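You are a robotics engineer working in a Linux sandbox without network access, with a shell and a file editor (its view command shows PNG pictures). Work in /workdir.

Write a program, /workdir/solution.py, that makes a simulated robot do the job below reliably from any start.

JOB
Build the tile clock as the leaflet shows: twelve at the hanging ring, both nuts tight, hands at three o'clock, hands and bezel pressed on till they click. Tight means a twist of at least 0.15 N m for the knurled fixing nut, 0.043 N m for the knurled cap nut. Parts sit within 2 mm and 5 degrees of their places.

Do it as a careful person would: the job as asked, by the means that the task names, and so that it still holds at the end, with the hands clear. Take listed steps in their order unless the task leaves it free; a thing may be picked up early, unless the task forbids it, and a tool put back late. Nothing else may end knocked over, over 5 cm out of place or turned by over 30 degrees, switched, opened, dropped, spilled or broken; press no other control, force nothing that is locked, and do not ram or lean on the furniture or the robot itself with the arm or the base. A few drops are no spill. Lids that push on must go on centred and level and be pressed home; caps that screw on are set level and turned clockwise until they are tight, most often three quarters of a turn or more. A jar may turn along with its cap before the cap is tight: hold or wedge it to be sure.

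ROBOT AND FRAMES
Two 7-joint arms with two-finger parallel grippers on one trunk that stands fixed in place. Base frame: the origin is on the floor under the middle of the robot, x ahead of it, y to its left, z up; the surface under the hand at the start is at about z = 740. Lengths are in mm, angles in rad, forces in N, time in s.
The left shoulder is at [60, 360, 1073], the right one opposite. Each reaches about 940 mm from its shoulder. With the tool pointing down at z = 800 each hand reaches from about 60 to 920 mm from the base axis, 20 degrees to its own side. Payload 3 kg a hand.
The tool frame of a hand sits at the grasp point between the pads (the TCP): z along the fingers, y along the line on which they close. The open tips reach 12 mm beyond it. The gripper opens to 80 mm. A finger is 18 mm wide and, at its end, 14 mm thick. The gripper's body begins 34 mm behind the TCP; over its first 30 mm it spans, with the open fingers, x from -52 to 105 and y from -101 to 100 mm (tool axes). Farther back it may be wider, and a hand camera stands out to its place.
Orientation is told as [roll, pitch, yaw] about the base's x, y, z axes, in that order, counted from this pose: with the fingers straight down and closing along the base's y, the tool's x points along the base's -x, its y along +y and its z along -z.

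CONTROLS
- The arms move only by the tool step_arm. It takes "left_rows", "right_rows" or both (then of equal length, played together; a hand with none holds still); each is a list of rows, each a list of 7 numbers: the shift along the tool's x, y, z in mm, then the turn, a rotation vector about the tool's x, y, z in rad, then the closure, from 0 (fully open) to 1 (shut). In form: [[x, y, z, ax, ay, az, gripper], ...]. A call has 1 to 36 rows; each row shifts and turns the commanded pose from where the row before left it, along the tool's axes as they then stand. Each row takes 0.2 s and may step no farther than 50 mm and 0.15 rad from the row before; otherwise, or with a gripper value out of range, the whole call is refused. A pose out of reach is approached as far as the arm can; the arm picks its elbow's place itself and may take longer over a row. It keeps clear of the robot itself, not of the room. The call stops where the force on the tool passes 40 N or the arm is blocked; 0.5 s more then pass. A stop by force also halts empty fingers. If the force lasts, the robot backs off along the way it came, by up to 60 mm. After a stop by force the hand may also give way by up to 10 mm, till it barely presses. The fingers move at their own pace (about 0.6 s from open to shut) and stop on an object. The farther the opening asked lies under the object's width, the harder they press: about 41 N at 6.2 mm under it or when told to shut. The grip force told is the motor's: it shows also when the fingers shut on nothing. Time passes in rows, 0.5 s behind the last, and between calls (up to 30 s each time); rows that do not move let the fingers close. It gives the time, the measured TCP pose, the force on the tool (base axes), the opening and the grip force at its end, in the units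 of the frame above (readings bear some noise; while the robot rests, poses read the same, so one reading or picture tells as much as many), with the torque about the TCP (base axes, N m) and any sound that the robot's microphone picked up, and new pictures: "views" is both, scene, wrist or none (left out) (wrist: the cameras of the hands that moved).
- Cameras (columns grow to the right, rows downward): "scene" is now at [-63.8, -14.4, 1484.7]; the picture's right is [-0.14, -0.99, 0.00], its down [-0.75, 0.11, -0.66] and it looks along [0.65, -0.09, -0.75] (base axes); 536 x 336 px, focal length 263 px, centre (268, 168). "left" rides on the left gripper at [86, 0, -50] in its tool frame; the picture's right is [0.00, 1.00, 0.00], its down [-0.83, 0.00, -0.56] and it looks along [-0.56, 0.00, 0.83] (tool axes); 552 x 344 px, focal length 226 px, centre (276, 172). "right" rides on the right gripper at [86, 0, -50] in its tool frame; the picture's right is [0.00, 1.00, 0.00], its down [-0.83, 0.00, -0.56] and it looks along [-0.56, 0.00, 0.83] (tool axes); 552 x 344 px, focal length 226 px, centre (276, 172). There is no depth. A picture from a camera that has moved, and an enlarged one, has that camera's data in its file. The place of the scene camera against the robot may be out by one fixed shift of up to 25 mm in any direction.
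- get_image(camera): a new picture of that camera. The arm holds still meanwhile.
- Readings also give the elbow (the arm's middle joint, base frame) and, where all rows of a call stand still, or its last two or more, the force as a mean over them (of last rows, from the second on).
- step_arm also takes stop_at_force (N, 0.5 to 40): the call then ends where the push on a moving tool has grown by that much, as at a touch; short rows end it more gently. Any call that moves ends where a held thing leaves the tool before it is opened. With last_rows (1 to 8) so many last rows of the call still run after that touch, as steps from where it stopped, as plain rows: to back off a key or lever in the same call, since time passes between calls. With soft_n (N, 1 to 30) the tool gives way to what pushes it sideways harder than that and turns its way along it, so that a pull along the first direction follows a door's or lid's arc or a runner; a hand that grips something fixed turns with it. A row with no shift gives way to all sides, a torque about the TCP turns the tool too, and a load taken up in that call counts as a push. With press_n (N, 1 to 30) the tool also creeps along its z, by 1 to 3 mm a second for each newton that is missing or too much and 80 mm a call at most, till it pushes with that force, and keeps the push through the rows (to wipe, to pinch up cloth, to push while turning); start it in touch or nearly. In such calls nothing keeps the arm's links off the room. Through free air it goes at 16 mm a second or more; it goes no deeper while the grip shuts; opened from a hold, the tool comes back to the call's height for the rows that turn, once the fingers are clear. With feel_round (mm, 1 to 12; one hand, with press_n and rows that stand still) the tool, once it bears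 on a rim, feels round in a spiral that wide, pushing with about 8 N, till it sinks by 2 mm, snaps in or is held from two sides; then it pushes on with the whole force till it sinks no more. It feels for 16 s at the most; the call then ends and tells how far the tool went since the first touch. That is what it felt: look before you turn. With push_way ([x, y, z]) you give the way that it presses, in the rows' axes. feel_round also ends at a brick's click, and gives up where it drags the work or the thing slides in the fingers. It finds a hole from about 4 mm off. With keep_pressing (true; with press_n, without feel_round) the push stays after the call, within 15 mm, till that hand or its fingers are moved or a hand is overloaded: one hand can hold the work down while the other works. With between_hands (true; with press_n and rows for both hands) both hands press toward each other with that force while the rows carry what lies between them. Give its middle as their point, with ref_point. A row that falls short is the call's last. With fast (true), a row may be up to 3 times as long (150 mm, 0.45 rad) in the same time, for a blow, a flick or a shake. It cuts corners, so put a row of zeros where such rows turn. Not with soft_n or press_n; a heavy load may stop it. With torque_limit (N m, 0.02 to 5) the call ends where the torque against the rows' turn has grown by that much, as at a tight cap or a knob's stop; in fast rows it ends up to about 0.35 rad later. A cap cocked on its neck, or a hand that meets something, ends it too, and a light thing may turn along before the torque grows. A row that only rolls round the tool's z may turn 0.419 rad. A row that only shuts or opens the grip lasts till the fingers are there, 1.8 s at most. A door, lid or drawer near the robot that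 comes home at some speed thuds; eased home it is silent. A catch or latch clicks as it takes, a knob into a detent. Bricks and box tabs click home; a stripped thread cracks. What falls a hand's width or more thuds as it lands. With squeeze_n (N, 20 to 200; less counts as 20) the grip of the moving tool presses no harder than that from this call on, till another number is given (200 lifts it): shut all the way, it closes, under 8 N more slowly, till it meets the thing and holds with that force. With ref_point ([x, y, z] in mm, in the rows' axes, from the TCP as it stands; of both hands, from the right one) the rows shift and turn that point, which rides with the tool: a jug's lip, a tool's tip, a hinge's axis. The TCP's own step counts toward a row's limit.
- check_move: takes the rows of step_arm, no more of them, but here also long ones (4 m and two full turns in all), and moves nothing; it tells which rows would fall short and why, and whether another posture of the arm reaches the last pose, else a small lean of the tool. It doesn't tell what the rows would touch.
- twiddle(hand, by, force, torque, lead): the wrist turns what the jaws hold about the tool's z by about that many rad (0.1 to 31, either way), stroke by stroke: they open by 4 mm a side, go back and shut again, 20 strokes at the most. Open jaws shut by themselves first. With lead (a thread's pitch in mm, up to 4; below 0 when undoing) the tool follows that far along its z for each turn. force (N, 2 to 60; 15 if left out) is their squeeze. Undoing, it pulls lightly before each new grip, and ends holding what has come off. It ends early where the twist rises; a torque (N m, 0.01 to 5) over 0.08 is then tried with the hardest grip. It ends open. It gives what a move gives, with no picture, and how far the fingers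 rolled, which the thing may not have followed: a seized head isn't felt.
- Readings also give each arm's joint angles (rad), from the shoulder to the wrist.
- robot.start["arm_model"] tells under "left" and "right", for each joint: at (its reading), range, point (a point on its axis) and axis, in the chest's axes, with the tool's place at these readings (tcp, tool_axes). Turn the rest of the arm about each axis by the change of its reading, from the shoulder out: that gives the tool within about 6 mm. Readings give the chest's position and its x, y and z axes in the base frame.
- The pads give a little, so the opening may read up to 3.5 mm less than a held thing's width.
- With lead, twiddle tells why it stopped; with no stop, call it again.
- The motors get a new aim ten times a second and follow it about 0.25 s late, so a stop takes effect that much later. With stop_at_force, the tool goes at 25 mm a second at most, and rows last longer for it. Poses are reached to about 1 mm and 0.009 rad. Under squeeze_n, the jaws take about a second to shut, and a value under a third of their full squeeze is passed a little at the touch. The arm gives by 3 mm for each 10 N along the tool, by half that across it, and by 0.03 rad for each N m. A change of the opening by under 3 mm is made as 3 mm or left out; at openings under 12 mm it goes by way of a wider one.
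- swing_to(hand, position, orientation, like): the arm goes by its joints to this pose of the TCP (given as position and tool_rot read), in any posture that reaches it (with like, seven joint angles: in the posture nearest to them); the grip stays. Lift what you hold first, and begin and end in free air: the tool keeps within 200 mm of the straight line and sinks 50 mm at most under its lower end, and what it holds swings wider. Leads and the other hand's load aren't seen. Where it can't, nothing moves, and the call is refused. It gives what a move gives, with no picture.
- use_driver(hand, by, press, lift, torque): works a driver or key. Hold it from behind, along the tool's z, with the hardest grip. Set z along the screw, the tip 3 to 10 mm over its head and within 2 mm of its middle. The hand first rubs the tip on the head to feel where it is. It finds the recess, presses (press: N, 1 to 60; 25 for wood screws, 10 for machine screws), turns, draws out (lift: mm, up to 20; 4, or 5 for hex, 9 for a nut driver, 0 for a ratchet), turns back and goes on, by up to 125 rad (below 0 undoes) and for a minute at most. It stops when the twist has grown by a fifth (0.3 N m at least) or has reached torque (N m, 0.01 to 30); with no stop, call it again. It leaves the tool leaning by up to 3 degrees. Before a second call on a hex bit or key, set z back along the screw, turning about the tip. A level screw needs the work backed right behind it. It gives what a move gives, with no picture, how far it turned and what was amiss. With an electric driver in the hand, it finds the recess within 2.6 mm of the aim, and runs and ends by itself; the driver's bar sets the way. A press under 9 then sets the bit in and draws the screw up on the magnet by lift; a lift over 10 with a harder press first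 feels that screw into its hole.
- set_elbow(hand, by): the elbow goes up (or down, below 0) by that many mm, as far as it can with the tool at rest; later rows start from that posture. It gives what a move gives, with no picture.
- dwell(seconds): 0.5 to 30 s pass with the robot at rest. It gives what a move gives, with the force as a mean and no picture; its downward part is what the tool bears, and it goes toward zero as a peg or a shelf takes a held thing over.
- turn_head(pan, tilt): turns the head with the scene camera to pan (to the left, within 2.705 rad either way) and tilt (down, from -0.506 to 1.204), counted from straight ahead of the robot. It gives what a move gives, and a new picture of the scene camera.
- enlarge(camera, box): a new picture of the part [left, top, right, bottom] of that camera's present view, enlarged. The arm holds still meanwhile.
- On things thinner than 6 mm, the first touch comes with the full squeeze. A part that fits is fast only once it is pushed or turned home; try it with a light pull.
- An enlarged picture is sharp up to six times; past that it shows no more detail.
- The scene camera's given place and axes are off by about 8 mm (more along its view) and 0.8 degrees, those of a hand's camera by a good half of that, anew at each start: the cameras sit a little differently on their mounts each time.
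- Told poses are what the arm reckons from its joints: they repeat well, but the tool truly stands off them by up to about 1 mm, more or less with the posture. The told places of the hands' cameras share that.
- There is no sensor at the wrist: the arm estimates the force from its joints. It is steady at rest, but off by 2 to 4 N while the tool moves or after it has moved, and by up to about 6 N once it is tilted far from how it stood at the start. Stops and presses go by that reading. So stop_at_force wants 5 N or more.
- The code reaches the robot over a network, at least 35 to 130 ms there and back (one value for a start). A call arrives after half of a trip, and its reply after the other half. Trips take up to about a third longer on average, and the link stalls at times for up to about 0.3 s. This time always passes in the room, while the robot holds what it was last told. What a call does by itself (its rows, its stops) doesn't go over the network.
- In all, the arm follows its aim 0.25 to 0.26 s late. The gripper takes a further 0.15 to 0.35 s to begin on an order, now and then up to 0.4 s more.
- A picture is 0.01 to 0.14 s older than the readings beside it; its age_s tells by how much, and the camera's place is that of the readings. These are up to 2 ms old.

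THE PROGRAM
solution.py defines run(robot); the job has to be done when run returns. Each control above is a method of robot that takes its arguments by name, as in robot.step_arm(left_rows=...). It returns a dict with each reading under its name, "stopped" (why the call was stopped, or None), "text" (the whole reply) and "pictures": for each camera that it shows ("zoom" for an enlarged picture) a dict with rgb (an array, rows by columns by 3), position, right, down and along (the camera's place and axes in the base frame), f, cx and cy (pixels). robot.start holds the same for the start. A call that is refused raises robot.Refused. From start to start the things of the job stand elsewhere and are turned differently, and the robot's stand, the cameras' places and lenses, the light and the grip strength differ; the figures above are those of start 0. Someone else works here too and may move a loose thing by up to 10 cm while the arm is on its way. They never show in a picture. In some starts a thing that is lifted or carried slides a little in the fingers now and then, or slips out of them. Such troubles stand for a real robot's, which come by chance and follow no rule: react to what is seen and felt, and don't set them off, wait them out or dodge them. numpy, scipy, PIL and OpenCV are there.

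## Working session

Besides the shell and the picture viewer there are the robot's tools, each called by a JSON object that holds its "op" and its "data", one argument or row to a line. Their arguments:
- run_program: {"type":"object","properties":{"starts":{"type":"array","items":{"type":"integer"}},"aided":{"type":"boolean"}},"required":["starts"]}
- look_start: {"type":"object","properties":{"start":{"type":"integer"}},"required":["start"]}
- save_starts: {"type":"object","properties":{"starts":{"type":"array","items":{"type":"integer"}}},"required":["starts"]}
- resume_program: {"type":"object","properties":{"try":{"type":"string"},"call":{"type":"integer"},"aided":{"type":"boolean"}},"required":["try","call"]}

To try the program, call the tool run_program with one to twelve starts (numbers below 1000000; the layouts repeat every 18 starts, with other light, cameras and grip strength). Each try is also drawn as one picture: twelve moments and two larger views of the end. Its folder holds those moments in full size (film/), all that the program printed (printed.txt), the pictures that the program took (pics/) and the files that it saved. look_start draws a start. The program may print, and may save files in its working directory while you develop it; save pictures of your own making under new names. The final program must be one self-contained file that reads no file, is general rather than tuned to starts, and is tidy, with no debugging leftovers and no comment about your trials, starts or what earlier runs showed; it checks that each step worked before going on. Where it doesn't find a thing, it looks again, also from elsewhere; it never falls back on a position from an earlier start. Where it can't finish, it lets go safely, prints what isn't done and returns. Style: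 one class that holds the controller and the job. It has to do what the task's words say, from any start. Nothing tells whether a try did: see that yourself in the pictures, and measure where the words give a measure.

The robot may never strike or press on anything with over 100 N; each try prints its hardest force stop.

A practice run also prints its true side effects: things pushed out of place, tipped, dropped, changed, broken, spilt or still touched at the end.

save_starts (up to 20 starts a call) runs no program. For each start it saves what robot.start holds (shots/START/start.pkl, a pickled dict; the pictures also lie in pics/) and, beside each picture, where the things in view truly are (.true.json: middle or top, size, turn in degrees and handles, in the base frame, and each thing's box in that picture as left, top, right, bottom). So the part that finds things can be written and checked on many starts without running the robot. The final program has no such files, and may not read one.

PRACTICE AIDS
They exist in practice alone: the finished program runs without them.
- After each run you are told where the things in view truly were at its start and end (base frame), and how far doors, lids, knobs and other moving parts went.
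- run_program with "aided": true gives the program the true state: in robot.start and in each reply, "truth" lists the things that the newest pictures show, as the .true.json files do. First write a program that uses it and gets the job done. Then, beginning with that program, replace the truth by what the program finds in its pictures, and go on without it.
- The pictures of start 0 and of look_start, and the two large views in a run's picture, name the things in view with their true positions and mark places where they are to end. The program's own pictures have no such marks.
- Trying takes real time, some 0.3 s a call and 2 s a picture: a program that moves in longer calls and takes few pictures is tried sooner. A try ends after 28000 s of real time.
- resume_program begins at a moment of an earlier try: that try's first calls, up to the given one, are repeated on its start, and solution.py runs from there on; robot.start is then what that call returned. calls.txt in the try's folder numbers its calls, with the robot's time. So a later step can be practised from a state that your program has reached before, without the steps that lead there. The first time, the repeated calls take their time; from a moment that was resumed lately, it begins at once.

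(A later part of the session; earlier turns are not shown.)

```bash
cd /workdir; ls; wc -l *.py; cat clock.py
```

```text
__pycache__
clock.py
dev.py
exp.py
pics
runs
shots
solution.py
start0
tmp
vis.py
  284 clock.py
   68 dev.py
   52 exp.py
   23 solution.py
   75 vis.py
  502 total
"""Builds the tile clock with two arms, guided by the hand cameras. Lengths in mm, angles in rad."""
import cv2
import numpy as np
from scipy.ndimage import gaussian_filter, map_coordinates
from scipy.optimize import least_squares, linear_sum_assignment
from scipy.spatial.transform import Rotation

HANDS = ("left", "right")
SIDE = {"left": 1.0, "right": -1.0}
FINGERS_DOWN = np.diag([-1.0, 1.0, -1.0, 1.0])
CAMERA_MOUNT = np.array([[0, -0.8268, -0.5625, 86], [1, 0, 0, 0], [0, -0.5625, 0.8268, -50], [0, 0, 0, 1]])
HOUR = np.pi / 6
DIAL_HEIGHT = 24.0


def frame(x=0.0, y=0.0, z=0.0, yaw=0.0):
    c, s = np.cos(yaw), np.sin(yaw)
    return np.array([[c, -s, 0, x], [s, c, 0, y], [0, 0, 1, z], [0, 0, 0, 1]], float)


def twist(six):
    """The frame for a shift and a rotation vector."""
    pose = frame(*six[:3])
    pose[:3, :3] = Rotation.from_rotvec(six[3:]).as_matrix()
    return pose


def untwist(pose):
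    return np.r_[pose[:3, 3], Rotation.from_matrix(pose[:3, :3]).as_rotvec()]


inv = np.linalg.inv


def carry(pose, points):
    return np.asarray(points, float) @ pose[:3, :3].T + pose[:3, 3]


def wrap(angle):
    return (angle + np.pi) % (2 * np.pi) - np.pi


def heading(pose):
    return np.arctan2(-pose[0, 1], pose[1, 1])


def upright(x, y, z, yaw=0.0, lean=0.0):
    """A tool pose; a positive lean points the fingers away from the camera's side."""
    return frame(x, y, z, yaw) @ FINGERS_DOWN @ twist([0, 0, 0, 0, -lean, 0])


def wedge(inner, outer, gap):
    """Corners of one hour's sector between two distances from the spindle, a gap short of its borders."""
    near, far = np.array([inner, outer]) * np.tan(HOUR / 2) - gap / np.cos(HOUR / 2)
    return np.array([[inner, -near], [outer, -far], [outer, far], [inner, near]])


def polygon_edges(corners, z, spacing, drop=0.0):
    """Rows of point, outward normal, tangent and depth of the wall below, along an anticlockwise polygon."""
    rows = []
    for a, b in zip(corners, np.roll(corners, -1, 0)):
        length = np.linalg.norm(b - a)
        dx, dy = (b - a) / length
        inset = min(2 / length, 0.25)
        for t in np.linspace(inset, 1 - inset, max(2, int(length / spacing))):
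            rows.append([*(a + t * (b - a)), z, dy, -dx, 0, dx, dy, 0, drop])
    return np.array(rows)


def circle_edges(radius, z, drop=0.0, count=48, sign=1):
    a = np.linspace(0, 2 * np.pi, count, endpoint=False)
    c, s, o = np.cos(a), np.sin(a), np.zeros(count)
    return np.c_[radius * c, radius * s, o + z, sign * c, sign * s, o, -s, c, o, o + drop]


def pointer_edges(half_outline):
    """The edges of a clock hand from one side of its blade, tail first."""
    side = np.array(half_outline, float)
    blade = polygon_edges(np.vstack([side * [1, -1], side[-2::-1]]), 1.5, 2.5, 1.5)
    hub = circle_edges(7.5, 5, 5)
    return np.vstack([blade[np.abs(blade[:, 0]) > 12], hub[np.abs(hub[:, 1]) > 3]])


def moved(pose, edges):
    turn = pose[:3, :3].T
    return np.c_[carry(pose, edges[:, :3]), edges[:, 3:6] @ turn, edges[:, 6:9] @ turn, edges[:, 9]]


def box(xs, ys, zs):
    return np.array([[x, y, z] for x in xs for y in ys for z in zs], float)


TILE = wedge(40, 90, 1.6) - [65, 0]
POCKET = wedge(39.2, 90.6, 1.0)
POCKET_EDGES = polygon_edges(POCKET, 0, 5) * [1, 1, 1, -1, -1, 1, 1, 1, 1, 1]
POCKET_EDGES[POCKET_EDGES[:, 0] < 39.3, 2] = -0.3
DIAL_EDGES = np.vstack([moved(frame(yaw=h * HOUR), POCKET_EDGES) for h in range(12)])
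TILE_EDGES = polygon_edges(TILE, 10, 2, 10)
EDGES = {
    "disc": np.vstack([circle_edges(29, 2.3, 2.3, 72), circle_edges(5.4, 8, 0, 16, -1)]),
    "washer": np.vstack([circle_edges(11, 3), circle_edges(5.4, 3, 0, 24, -1)]),
    "nut": np.vstack([circle_edges(11.7, 7), circle_edges(5, 7, 0, 24, -1)]),
    "cap": circle_edges(7, 9, 9),
    "hour hand": pointer_edges([(-17, 4.4), (-7.5, 2.7), (8, 2.3), (39, 1.7), (39.1, 5), (44, 6.5), (50, 2.3), (58, 0)]),
    "minute hand": pointer_edges([(-17, 3.5), (-7.5, 2.2), (8, 1.9), (69, 1.2), (69.1, 3), (72, 4), (76.5, 1.5), (82, 0)]),
}


class ClockBuilder:
    def __init__(self, robot):
        self.robot = robot
        self.now = robot.start
        self.closure = {hand: 0.0 for hand in HANDS}
        self.mount = {hand: CAMERA_MOUNT for hand in HANDS}
        self.lens = {hand: robot.start["pictures"][hand] for hand in HANDS}
        self.table = 740.0

    # ---------------------------------------------------------------- moving

    def act(self, control, **args):
        reply = getattr(self.robot, control)(**args)
        if "left_position" in reply:
            self.now = reply
        return reply

    def tool(self, hand):
        pose = frame(*self.now[hand + "_position"])
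        pose[:3, :3] = Rotation.from_euler("xyz", self.now[hand + "_tool_rot"]).as_matrix()
        return pose @ FINGERS_DOWN

    def shoulder(self, hand):
        return np.array([60.0, 360.0 * SIDE[hand], 1073.0])

    def wrist_turn(self, hand, pose):
        """How far the last joint stands from the middle of its range."""
        dx, dy = pose[:2, 3] - self.shoulder(hand)[:2]
        return wrap(heading(pose) - np.arctan2(dy, dx) + SIDE[hand] * np.pi / 4)

    def between(self, hand, start, goal, step=45.0):
        """Poses from start to goal that turn the way round which the wrist allows."""
        ends = []
        for pose in (start, goal):
            dx, dy = pose[:2, 3] - self.shoulder(hand)[:2]
            yaw = self.wrist_turn(hand, pose) + np.arctan2(dy, dx) - SIDE[hand] * np.pi / 4
            ends.append(np.r_[pose[:3, 3], yaw, untwist(inv(upright(0, 0, 0, yaw)) @ pose)[3:]])
        change = ends[1] - ends[0]
        count = int(max(np.linalg.norm(change[:3]) / step, np.linalg.norm(change[3:]) / 0.13)) + 1
        return [upright(*p[:4]) @ twist(np.r_[0, 0, 0, p[4:]]) for p in np.linspace(*ends, count + 1)[1:]]

    def rows(self, hand, poses):
        before = [self.tool(hand)] + poses[:-1]
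        return [untwist(inv(a) @ b).tolist() + [self.closure[hand]] for a, b in zip(before, poses)]

    def move(self, hand, *goals, step=45.0, **options):
        """Goes through the goals in straight lines; tells why it was stopped, if it was."""
        poses = [self.tool(hand)]
        for goal in goals:
            poses += self.between(hand, poses[-1], goal, step)
        for first in range(1, len(poses), 36):
            rows = self.rows(hand, poses[first:first + 36])
            stopped = self.act("step_arm", **{hand + "_rows": rows}, **options)["stopped"]
            if stopped:
                return stopped
        return None

    def jaws(self, hand, opening, **options):
        self.closure[hand] = float(np.clip(1 - opening / 80, 0, 1))
        self.act("step_arm", **{hand + "_rows": [[0.0] * 6 + [self.closure[hand]]] * 2}, **options)
        return self.now[hand + "_gripper_width"]

    # ---------------------------------------------------------------- seeing

    def look(self, hand, points=None, margin=0.0):
        """A picture from a hand's camera, enlarged round the points where some are given."""
        if points is None:
            picture = self.act("get_image", camera=hand)["pictures"][hand]
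        else:
            lens = self.lens[hand]
            size = np.array(lens["rgb"].shape[1::-1], float)
            points = np.reshape(points, (-1, 3))
            points = np.vstack([points + [x, y, 0] for x in (-margin, margin) for y in (-margin, margin)])
            uv = self.project({**lens, "eye": self.tool(hand) @ self.mount[hand]}, points)
            uv = np.clip(uv, 0, size)
            half = size / 2 * np.clip(np.max(np.ptp(uv, axis=0) / size), 1 / 6, 0.99)
            middle = np.clip((uv.min(0) + uv.max(0)) / 2, half, size - half)
            box = np.r_[middle - half, middle + half].tolist()
            picture = self.act("enlarge", camera=hand, box=box)["pictures"]["zoom"]
        tool = self.tool(hand)
        axes = np.array([picture["right"], picture["down"], picture["along"]], float).T
        tool[:3, :3] = Rotation.from_matrix(axes @ CAMERA_MOUNT[:3, :3].T).as_matrix()
        return {**picture, "hand": hand, "tool": tool, "eye": tool @ self.mount[hand],
                "opening": self.now[hand + "_gripper_width"]}

    @staticmethod
    def project(view, points):
        seen = carry(inv(view["eye"]), points)
        depth = np.maximum(seen[..., 2:], 1.0)
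        return seen[..., :2] / depth * view["f"] + [view["cx"] - 0.5, view["cy"] - 0.5]

    def plan_view(self, view, pose, half, grain):
        """The picture as it lies on the plane of a pose: x along the columns, y along the rows."""
        x, y = np.meshgrid(*[np.arange(-h, h + grain / 2, grain) for h in half])
        uv = self.project(view, carry(pose, np.dstack([x, y, 0 * x]))).astype(np.float32)
        return cv2.remap(view["rgb"], uv[..., 0], uv[..., 1], cv2.INTER_LINEAR)

    def match(self, view, shade, edges, span):
        """Where the shade changes most steeply across each edge, within span mm of its expected place."""
        uv = self.project(view, edges[:, :3])
        along = self.project(view, edges[:, :3] + 0.1 * edges[:, 6:9]) - uv
        across = along[:, ::-1] * [1, -1] / np.maximum(np.linalg.norm(along, axis=1, keepdims=True), 1e-9)
        outward = self.project(view, edges[:, :3] + 0.1 * edges[:, 3:6]) - uv
        across *= np.sign(np.sum(outward * across, 1, keepdims=True))
        scale = view["f"] / np.maximum(carry(inv(view["eye"]), edges[:, :3])[:, 2], 1.0)
        reach = max(2.5, span * np.median(scale))
        steps = np.arange(-reach - 1, reach + 1.25, 0.5)
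        at = uv[:, None] + steps[:, None] * across[:, None]
        profile = np.array([map_coordinates(layer, [at[..., 1], at[..., 0]], order=1, cval=np.nan) for layer in shade])
        fall = profile[..., :-2] - profile[..., 2:]
        fall = fall[0] if len(shade) == 1 else np.linalg.norm(fall, axis=0)
        shown = ~np.isnan(fall).any(1)
        fall = np.nan_to_num(fall)
        peak = np.clip(fall.argmax(1), 1, fall.shape[1] - 2)
        before, top, after = (fall[np.arange(len(fall)), peak + k] for k in (-1, 0, 1))
        offset = steps[peak + 1] + 0.25 * (before - after) / np.minimum(before - 2 * top + after, -1e-6)
        found = shown & (top > 3) & (top >= before) & (top >= after)
        return {"uv": (uv + offset[:, None] * across)[found], "across": (across / scale[:, None])[found],
                "points": edges[found, :3], "shown": int(shown.sum())}

    def misses(self, view, points, matched):
        """How far, in mm, the points lie from the edges they were matched to."""
        return np.sum((self.project(view, points) - matched["uv"]) * matched["across"], 1)

    @staticmethod
    def softened(misses, scale):
        ratio = misses / scale
        return np.sign(ratio) * np.sqrt(np.log1p(ratio * ratio))

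    def covered(self, view, solids):
        """The pixels that the fingers and some other convex solids hide."""
        half = view["opening"] / 2
        solids = list(solids)
        for side in (1, -1):
            tip = box((-10.5, 10.5), (half - 1.5, half + 16), (-12, 12.5))
            root = box((-14, 14), (half + 12, half + 62), (-36,))
            solids.append(carry(view["tool"], tip * [1, side, 1]))
            solids.append(carry(view["tool"], np.vstack([tip[tip[:, 2] < 0], root]) * [1, side, 1]))
        mask = np.zeros(view["rgb"].shape[:2], np.uint8)
        for corners in solids:
            cv2.fillConvexPoly(mask, cv2.convexHull(np.rint(self.project(view, corners)).astype(np.int32)), 1)
        return mask > 0

    def shade(self, view, weights, solids=()):
        """Layers of weighted colour, blank where the view is covered; one layer makes edges count by their sign."""
        layers = np.moveaxis(view["rgb"] @ np.atleast_2d(weights).T.astype(float), 2, 0)
        layers = gaussian_filter(layers, (0, 0.9, 0.9))
        layers[:, self.covered(view, solids)] = np.nan
        return layers

    @staticmethod
    def outline(view, pose, edges):
        """A part's edges in the base frame, taken at the foot of each wall that faces the camera."""
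        eye = carry(inv(pose), view["eye"][:3, 3])
        edges = edges.copy()
        edges[:, 2] -= edges[:, 9] * (np.sum((eye - edges[:, :3]) * edges[:, 3:6], 1) > 0)
        return moved(pose, edges)

    def fit(self, view, shade, edges, pose, slack, spans):
        """Fits a part's edges to a picture; slack is the play allowed on each of the part's six axes.

        Gives the pose, the share of the edges in sight that agree with it, and their matches.
        """
        change = np.zeros(6)
        for span in spans:
            now = pose @ twist(change * slack)
            matched = self.match(view, shade, self.outline(view, now, edges), span)
            matched["points"] = points = carry(inv(now), matched["points"])
            if len(points) < 8:
                return pose, 0.0, None
            change = least_squares(lambda x: np.r_[self.softened(self.misses(
                view, carry(pose @ twist(x * slack), points), matched), 0.05 + span / 8), x], change, max_nfev=15).x
        pose = pose @ twist(change * slack)
        misses = self.misses(view, carry(pose, points), matched)
        pixel = np.linalg.norm(matched["across"], axis=1)
        return pose, np.sum(np.abs(misses) < 0.25 + 0.7 * pixel) / matched["shown"], matched
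```

```bash
cd /workdir; cat exp.py; cat solution.py; cat vis.py; cat tmp/t2.py; cat tmp/sv.py; ls tmp runs
```

```text
import sys,os; sys.path.insert(0,'/workdir')
from clock import *
import pickle
np.set_printoptions(precision=2,suppress=True,linewidth=170)
NUM=dict(zip('twelve one two three four five six seven eight nine ten eleven'.split(),range(12)))
def prism(edges,bottom,top,view):
    def outline(pose):
        eye=carry(inv(pose),view['eye'][:3,3])
        e=edges.copy(); facing=np.sum((eye-e[:,:3])*e[:,3:6],1)>0
        e[:,2]=np.where(facing,bottom,top); return e
    return outline
TE=polygon_edges(TILE,0,2)
def setup(robot,start=0):
    sys.stdout=open('log.txt','w',buffering=1)
    if 'pictures' not in robot.start or 'left' not in robot.start['pictures'] or 'right' not in robot.start['pictures']:
        robot.start['pictures']=pickle.load(open(f'/workdir/shots/{start}/start.pkl','rb'))['pictures']
    b=ClockBuilder(robot)
    M=pickle.load(open('/workdir/tmp/mounts.pkl','rb'))
    for h in HANDS: b.mount[h]=M[start,h]
    V,T=pickle.load(open(f'/workdir/runs/008_start{start}/views.pkl','rb'))
    return b,T
def st(b,h,tag=''):
    n=b.now; print(tag,'t',round(n['clock'],1),np.array(n[h+'_position']),np.degrees(n[h+'_tool_rot']),'F',n[h+'_contact_force'],'T',n[h+'_ft_torque'],'w',n[h+'_gripper_width'],n[h+'_grasp_force'],'|',n.get('stopped'),'|',{k:v for k,v in n.items() if 'sound' in k or 'heard' in k})
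def u6(P): 
    x=untwist(P); x[3:]=np.degrees(x[3:]); return x
RGB=np.eye(3)
BOARD={'disc':(7.4,62.1,6),'washer':(0,0,7),'nut':(48,0.2,4),'cap':(94,0.4,3.5),'hour hand':(83.6,76.4,8),'minute hand':(103.9,38.5,8)}
def txt(r):
    keep=[l for l in r['text'].split('\n') if not any(l.startswith(k) for k in ('right_','left_','chest','head','clock','left joints','right joints'))]
    print('   >>',keep)
def nudge(b,h,goal,tol=.35,n=4):
    for k in range(n):
        e=goal[:3,3]-b.tool(h)[:3,3]
        if np.abs(e[:2]).max()<tol: break
        d=np.r_[np.where(np.abs(e[:2])>tol,np.sign(e[:2])*.55,0),0]
        b.act('step_arm',**{h+'_rows':[list(b.tool(h)[:3,:3].T@d)+[0,0,0,b.closure[h]]]})
    print('   nudged',k,(b.tool(h)[:3,3]-goal[:3,3]))
C0=frame(558.0,-74.4,764,np.radians(-7.35))
def height(b,h,C,name,z0,V,slackz=4):
    "height of a part on the spindle, seen with own camera"
    P=C@frame(z=z0)
    v=b.look(h,carry(P,EDGES[name][:,:3]),8); V.append(v)
    best=max((b.fit(v,b.shade(v,RGB),EDGES[name],P@frame(z=dz),np.array([.1,.1,slackz,.02,.02,.002]),(1.5,.7)) for dz in (-4,-2,0,2,4)),key=lambda f:f[1])
    print('   seen',name,u6(inv(C)@best[0]),round(best[1],2))
    return (inv(C)@best[0])[2,3]
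def settle(b,h,goal,tol=.35,n=5):
    for k in range(n):
        e=goal[:3,3]-b.tool(h)[:3,3]
        if np.abs(e[:2]).max()<tol and abs(e[2])<.7: break
        d=np.where(np.abs(e)>[tol,tol,.7],np.sign(e)*np.maximum(.55,np.abs(e)),0)
        b.act('step_arm',**{h+'_rows':[list(b.tool(h)[:3,:3].T@d)+[0,0,0,b.closure[h]]]})
    print('   settled',k,(b.tool(h)[:3,3]-goal[:3,3]))
import sys; sys.path.insert(0,'/workdir')
from exp import *
def run(robot):
    b,T=setup(robot); C=frame(556.5,-73.4,764,np.radians(-7.4))
    h='left'; V=[]; b.closure[h]=.55
    cap=robot.start['clock']>400
    z=45 if cap else 24.5
    def case():
        nonlocal C
        b.move(h,frame(z=100)@C@upright(0,0,0))
        v=b.look(h,C[:3,3],100); V.append(v)
        C2,sh,m=max((b.fit(v,b.shade(v,(.6,.4,0)),DIAL_EDGES,C@frame(yaw=a),np.array([5,5,.05,.002,.002,.1]),(6,4,2,1)) for a in (-.17,0,.17)),key=lambda f:f[1])
        print('case',u6(inv(C)@C2),sh); C=frame(*C2[:2,3],764,heading(C2))
    b.move(h,frame(z=60)@b.tool(h))
    b.move('right',upright(380,-420,950))
    case()
    for sq,tq,rate in ([(20,.05,.05),(20,.07,.05),(30,.07,.05),(30,.09,.05),(200,.09,.05),(200,.12,.05),(200,.15,.05),(200,.2,.05)] if cap else [(200,.15,.05),(200,.2,.05),(200,.25,.05),(200,.3,.05),(200,.3,.2),(200,.4,.2),(30,.15,.05),(30,.2,.05)]):
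        b.jaws(h,34 if not cap else 24)
        b.move(h,C@upright(0,0,z),step=20); settle(b,h,C@upright(0,0,z)); b.jaws(h,0,squeeze_n=sq); b.act('dwell',seconds=.5)
        y0=b.now['left_tool_rot'][2]
        r=b.act('step_arm',left_rows=[[0,0,0,0,0,rate,1]]*int(.6/rate),torque_limit=tq); print(sq,tq,rate,round(np.degrees(r['left_tool_rot'][2]-y0),1),r['left_ft_torque'][2],r['left_grasp_force'],r.get('heard'),r['stopped'])
    b.jaws(h,40); case()
    pickle.dump(V,open('views.pkl','wb'))
import numpy as np, cv2, pickle
from scipy.spatial.transform import Rotation as Rot
from scipy.optimize import least_squares
from scipy.ndimage import map_coordinates, gaussian_filter
def Rz(a): return np.array([[np.cos(a),-np.sin(a),0],[np.sin(a),np.cos(a),0],[0,0,1]])
def campose(pic,c):
    A=np.array([pic['right'],pic['down'],pic['along']],float).T
    u,_,vt=np.linalg.svd(A);A=u@vt
    return np.array(pic['position'])+A@c[:3], A@Rot.from_rotvec(c[3:6]).as_matrix()
def proj(pic,c,P):
    o,A=campose(pic,c); q=(np.asarray(P)-o)@A
    return np.stack([pic['cx']+pic['f']*q[...,0]/q[...,2]-.5,pic['cy']+pic['f']*q[...,1]/q[...,2]-.5],-1)
def ray(pic,c,uv):
    o,A=campose(pic,c); uv=np.asarray(uv,float)
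    d=np.stack([(uv[...,0]+.5-pic['cx'])/pic['f'],(uv[...,1]+.5-pic['cy'])/pic['f'],np.ones(uv.shape[:-1])],-1)@A.T
    return o,d
def back(pic,c,uv,z):
    o,d=ray(pic,c,uv); return o+d*((z-o[2])/d[...,2])[...,None]
def ortho(pic,c,centre,z,half,res,yaw=0):
    g=np.arange(-half,half+1e-6,res); X,Y=np.meshgrid(g,-g)
    P=np.stack([X,Y,0*X],-1)@Rz(yaw).T+[centre[0],centre[1],z]
    uv=proj(pic,c,P).astype(np.float32)
    return cv2.remap(pic['rgb'],uv[...,0],uv[...,1],cv2.INTER_CUBIC)
def search(img,uv,n,rng,thr=4,signed=True):
    "strongest bright->dark edge along n"
    s=np.arange(-rng-1,rng+1.01,.5)
    pts=uv[:,None]+s[None,:,None]*n[:,None]
    v=map_coordinates(img,[pts[...,1],pts[...,0]],order=1,cval=np.nan)
    g=v[:,:-2]-v[:,2:]
    if not signed:g=abs(g)
    ok=~np.isnan(g).any(1); g=np.nan_to_num(g)
    i=np.clip(g.argmax(1),1,g.shape[1]-2); r=np.arange(len(g))
    a,b,c=g[r,i-1],g[r,i],g[r,i+1]
    off=s[1:-1][i]+.25*(a-c)/np.minimum(a-2*b+c,-1e-6)
    ok&=(b>thr)&(b>=a)&(b>=c)
    return uv+off[:,None]*n,ok
def poly(V,per,trim=.12):
    "samples and outward normals of ccw polygon"
    V=np.asarray(V,float);P=[];N=[]
    for a,b in zip(V,np.roll(V,-1,0)):
        t=np.linspace(trim,1-trim,per)[:,None]; d=(b-a)/np.linalg.norm(b-a)
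        P.append(a+t*(b-a));N.append(np.tile([d[1],-d[0]],(per,1)))
    return np.vstack(P),np.vstack(N)
def trap(ain,aout,s,half=np.radians(15)):
    w=lambda r:r*np.tan(half)-s/np.cos(half)
    return [[ain,-w(ain)],[aout,-w(aout)],[aout,w(aout)],[ain,w(ain)]]
def normals(pic,c,P,T,N):
    uv=proj(pic,c,P);t=proj(pic,c,P+.1*T)-uv;n=np.stack([t[:,1],-t[:,0]],1);n/=np.linalg.norm(n,axis=1)[:,None]
    n*=np.sign(((proj(pic,c,P+.1*N)-uv)*n).sum(1))[:,None]
    return uv,n
def draw(pic,c,P,sc=2,col=(0,255,0),im=None):
    if im is None: im=cv2.resize(pic['rgb'],None,fx=sc,fy=sc,interpolation=cv2.INTER_CUBIC)
    for u,v in (proj(pic,c,P)+.5)*sc-.5:
        if 0<=u<im.shape[1]-1 and 0<=v<im.shape[0]-1: im[int(round(v)),int(round(u))]=col
    return im
MOUNT=np.array([[0,1,0],[-.8268,0,-.5625],[-.5625,0,.8268]]).T
def retool(p):
    "camera place from the TCP reading"
    p=dict(p); A=campose(p,np.zeros(6))[1]
    p['position']=p['tool'][0]+A@MOUNT.T@[86,0,-50]; return p
def side(pic,c,axis,z0,z1,half,res,tick=2,r0=0):
    o,_=campose(pic,c); d=np.array(axis[:2])-o[:2]; d/=np.linalg.norm(d); t=np.array([d[1],-d[0]])
    X,Z=np.meshgrid(np.arange(r0-half,r0+half+1e-6,res),np.arange(z1,z0-1e-6,-res))
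    P=np.stack([axis[0]+X*t[0],axis[1]+X*t[1],Z],-1)
    uv=proj(pic,c,P).astype(np.float32)
    im=cv2.remap(pic['rgb'],uv[...,0],uv[...,1],cv2.INTER_CUBIC)
    for z in np.arange(np.ceil(z0/tick)*tick,z1,tick):
        y=min(int(round((z1-z)/res)),len(im)-1); im[y,::6]=(0,255,255); cv2.putText(im,str(int(z)),(0,y),0,.35,(0,255,0),1)
    for x in np.arange(np.ceil((r0-half)/tick)*tick,r0+half,tick):
        u=int(round((x-r0+half)/res)); im[::6,u]=(0,255,255); cv2.putText(im,str(int(x)),(u-4,10),0,.3,(0,255,0),1)
    return im
def hcat(ims):
    h=max(i.shape[0] for i in ims)
    return np.hstack([np.pad(i,((0,h-i.shape[0]),(0,4),(0,0))) for i in ims])
def show(name,im): cv2.imwrite(name,im[:,:,::-1])
import sys; sys.path.insert(0,'/workdir')
from clock import *
import pickle,time
np.set_printoptions(precision=2,suppress=True,linewidth=170)
b=ClockBuilder.__new__(ClockBuilder)
out={}
for s in (0,3,6):
  V,T=pickle.load(open(f'runs/008_start{s}/views.pkl','rb'))
  c=T['round walnut clock case']; C=frame(*c['centre'][:2],764,np.radians(c['yaw']+90))@frame(-16)
  for mode in ('tcp','cam'):
   for h in HANDS:
    vs=[dict(v) for v in V if v['tag']=='calib' and v['hand']==h]
    if mode=='cam':
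        for v in vs:
            v['tool']=v['tool'].copy(); v['tool'][:3,3]=v['position']-v['tool'][:3,:3]@[86,0,-50]; v['eye']=v['tool']@CAMERA_MOUNT
    t=time.time()
    F=[b.fit(v,(.6,.4,0),lambda p:DIAL_EDGES,C,np.array([5,5,5,.02,.02,.03]),(8,4,2,1)) for v in vs]
    def res(x,use,split=False):
        r=[b.misses({**v,'eye':v['tool']@CAMERA_MOUNT@twist(x[:6])},carry(C@twist(x[6:12]),f[2]['points']),f[2])-x[12]*np.linalg.norm(f[2]['across'],axis=1) for k,(v,f) in enumerate(zip(vs,F)) if k in use]
        if split: return r
        return np.r_[b.softened(np.concatenate(r),.3)*.3,x[:3]/5,x[3:6]/.01,x[9:11]/.003,x[8]/5]
    for use in (range(6),(0,1,2,3),(0,1,2,5)):
        x=least_squares(res,np.zeros(13),args=(use,),x_scale='jac').x
        M=CAMERA_MOUNT@twist(x[:6])
        print(s,mode,h,len(use),M[:3,3],CAMERA_MOUNT[:3,:3]@x[3:6]*1000,(C@twist(x[6:12]))[:3,3],x[9:11]*1000,round(x[12],2),np.array([np.median(abs(r)) for r in res(x,range(6),True)]))
        if len(use)==6 and mode=='tcp': out[s,h]=M; 
    if mode=='tcp': print('     share',np.array([f[1] for f in F]),round(time.time()-t,1))
pickle.dump(out,open('tmp/mounts.pkl','wb'))
import sys; sys.path.insert(0,'/workdir')
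from vis import *
import glob,os
d=sorted(glob.glob('runs/*'))[-1] if len(sys.argv)<2 or sys.argv[1]=='-' else glob.glob('runs/'+sys.argv[1]+'*')[0]
V=pickle.load(open(d+'/views.pkl','rb'))
if len(sys.argv)>2: V=eval('V['+sys.argv[2]+']') if ':' in sys.argv[2] else [V[int(i)] for i in sys.argv[2].split(',')]
n=int(sys.argv[3]) if len(sys.argv)>3 else 4
w=1480//n if n>2 else 552
S=[cv2.resize(v['rgb'],(w,w*344//552),interpolation=cv2.INTER_AREA) for v in V]
while len(S)%n: S.append(S[0]*0)
if os.path.exists('tmp/a.png'): os.remove('tmp/a.png')
show('tmp/a.png',np.vstack([hcat(S[i:i+n]) for i in range(0,len(S),n)]))
runs:
002_start1
003_start0
004_start0
005_start0
006_start0
007_start0
008_start0
008_start3
008_start6
009_start0
010_start0
011_start0
012_start0
013_start0
014_start0
015_start0
016_start0
017_start0
018_start0
019_start0

tmp:
a.png
c.png
cal1.py
cal2.py
cal3.py
calR.npy
calR.pkl
lay.py
m1.py
m10.py
m2.py
m3.py
m4.py
m5.py
m6.py
m7.py
m8.py
m9.py
mont.py
mont0.png
mont1.png
mounts.pkl
reach.py
sv.py
t1.py
t2.py
tile.py
```

```bash
cd /workdir; cat tmp/lay.py; cat tmp/tile.py; ls shots/0 shots/0/pics; python3 - <<'E'
import json
d=json.load(open('shots/0/pics/000_scene.true.json'))
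print(json.dumps(d)[:1500])
E
python3 tmp/sv.py 008_start0 0:8 4
```

```text
import sys; sys.path.insert(0,'/workdir')
from vis import *
import json
ims=[]
for s in range(18):
    d=pickle.load(open(f'shots/{s}/start.pkl','rb'))
    p=d['pictures']['scene']
    im=ortho(p,np.zeros(6),[700,0],740,720,4,-np.pi/2)[70:290]
    for sh in(360,-360): cv2.circle(im,(int(180-sh/4),int(180+640/4-70)),int(790/4),(0,255,0),1)
    for y in(500,600): im[::4,int(180-y/4)]=(255,0,0)
    for x in(800,900,1000): im[int(110-(x-700)/4),::4]=(255,0,0)
    cv2.putText(im,str(s),(5,15),0,.5,(255,0,0),2)
    ims.append(im)
ims+=[ims[0]*0]*2
show('tmp/a.png',np.vstack([np.hstack(ims[i:i+4]) for i in range(0,20,4)]))
import sys,cv2,numpy as np
# tile.py out ncols scale files...
out,n,sc=sys.argv[1],int(sys.argv[2]),float(sys.argv[3])
ims=[cv2.imread(f) for f in sys.argv[4:]]
h=max(i.shape[0] for i in ims);w=max(i.shape[1] for i in ims)
o=[]
for f,i in zip(sys.argv[4:],ims):
    b=np.zeros((h,w,3),np.uint8);b[:i.shape[0],:i.shape[1]]=i
    b=cv2.resize(b,None,fx=sc,fy=sc,interpolation=cv2.INTER_CUBIC if sc>1 else cv2.INTER_AREA)
    cv2.putText(b,f.split('/')[-1][:-4],(3,12),0,0.4,(0,255,0),1)
    o.append(b)
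while len(o)%n:o.append(o[0]*0)
cv2.imwrite(out,np.vstack([np.hstack(o[i:i+n]) for i in range(0,len(o),n)]))
shots/0:
pics
start.pkl

shots/0/pics:
000_left.json
000_left.png
000_left.true.json
000_right.json
000_right.png
000_right.true.json
000_scene.json
000_scene.png
000_scene.true.json
{"time_s": 0.0, "things": [{"name": "round walnut clock case", "centre": [574.0, -77.0, 770.0], "size": [212.0, 244.0, 61.0], "yaw": -97.0, "tilt": 0, "foot_top_z": [740.0, 801.0], "box": [232, 144, 291, 196]}, {"name": "hour one tile", "centre": [549.0, -252.0, 745.0], "size": [45.0, 50.0, 10.0], "yaw": -66.0, "tilt": 0, "foot_top_z": [740.0, 750.0], "box": [300, 160, 316, 174]}, {"name": "hour two tile", "centre": [512.0, -338.0, 745.0], "size": [45.0, 50.0, 10.0], "yaw": -39.0, "tilt": 0, "foot_top_z": [740.0, 750.0], "box": [326, 165, 343, 177]}, {"name": "hour three tile", "centre": [767.0, -30.0, 745.0], "size": [45.0, 50.0, 10.0], "yaw": -116.0, "tilt": 0, "foot_top_z": [740.0, 750.0], "box": [240, 129, 251, 140]}, {"name": "hour four tile", "centre": [649.0, -255.0, 745.0], "size": [45.0, 50.0, 10.0], "yaw": -110.0, "tilt": 0, "foot_top_z": [740.0, 750.0], "box": [299, 143, 310, 154]}, {"name": "hour five tile", "centre": [716.0, -389.0, 745.0], "size": [45.0, 50.0, 10.0], "yaw": -154.0, "tilt": 0, "foot_top_z": [740.0, 750.0], "box": [325, 128, 340, 138]}, {"name": "hour six tile", "centre": [682.0, 110.0, 745.0], "size": [45.0, 50.0, 10.0], "yaw": 139.0, "tilt": 0, "foot_top_z": [740.0, 750.0], "box": [204, 149, 219, 160]}, {"name": "hour seven tile", "centre": [775.0, -158.0, 745.0], "size": [45.0, 50.0, 10.0], "yaw": -83.0, "tilt": 0, "foot_top_z": [740.0, 750.0], "box": [269, 125, 278, 135]}, {"name": "hour eight tile", "centre": [815.0, 240.0, 745.0], "size": [4Traceback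 (most recent call last):
  File "/workdir/tmp/sv.py", line 9, in <module>
    S=[cv2.resize(v['rgb'],(w,w*344//552),interpolation=cv2.INTER_AREA) for v in V]
                  ~^^^^^^^
TypeError: list indices must be integers or slices, not str
```

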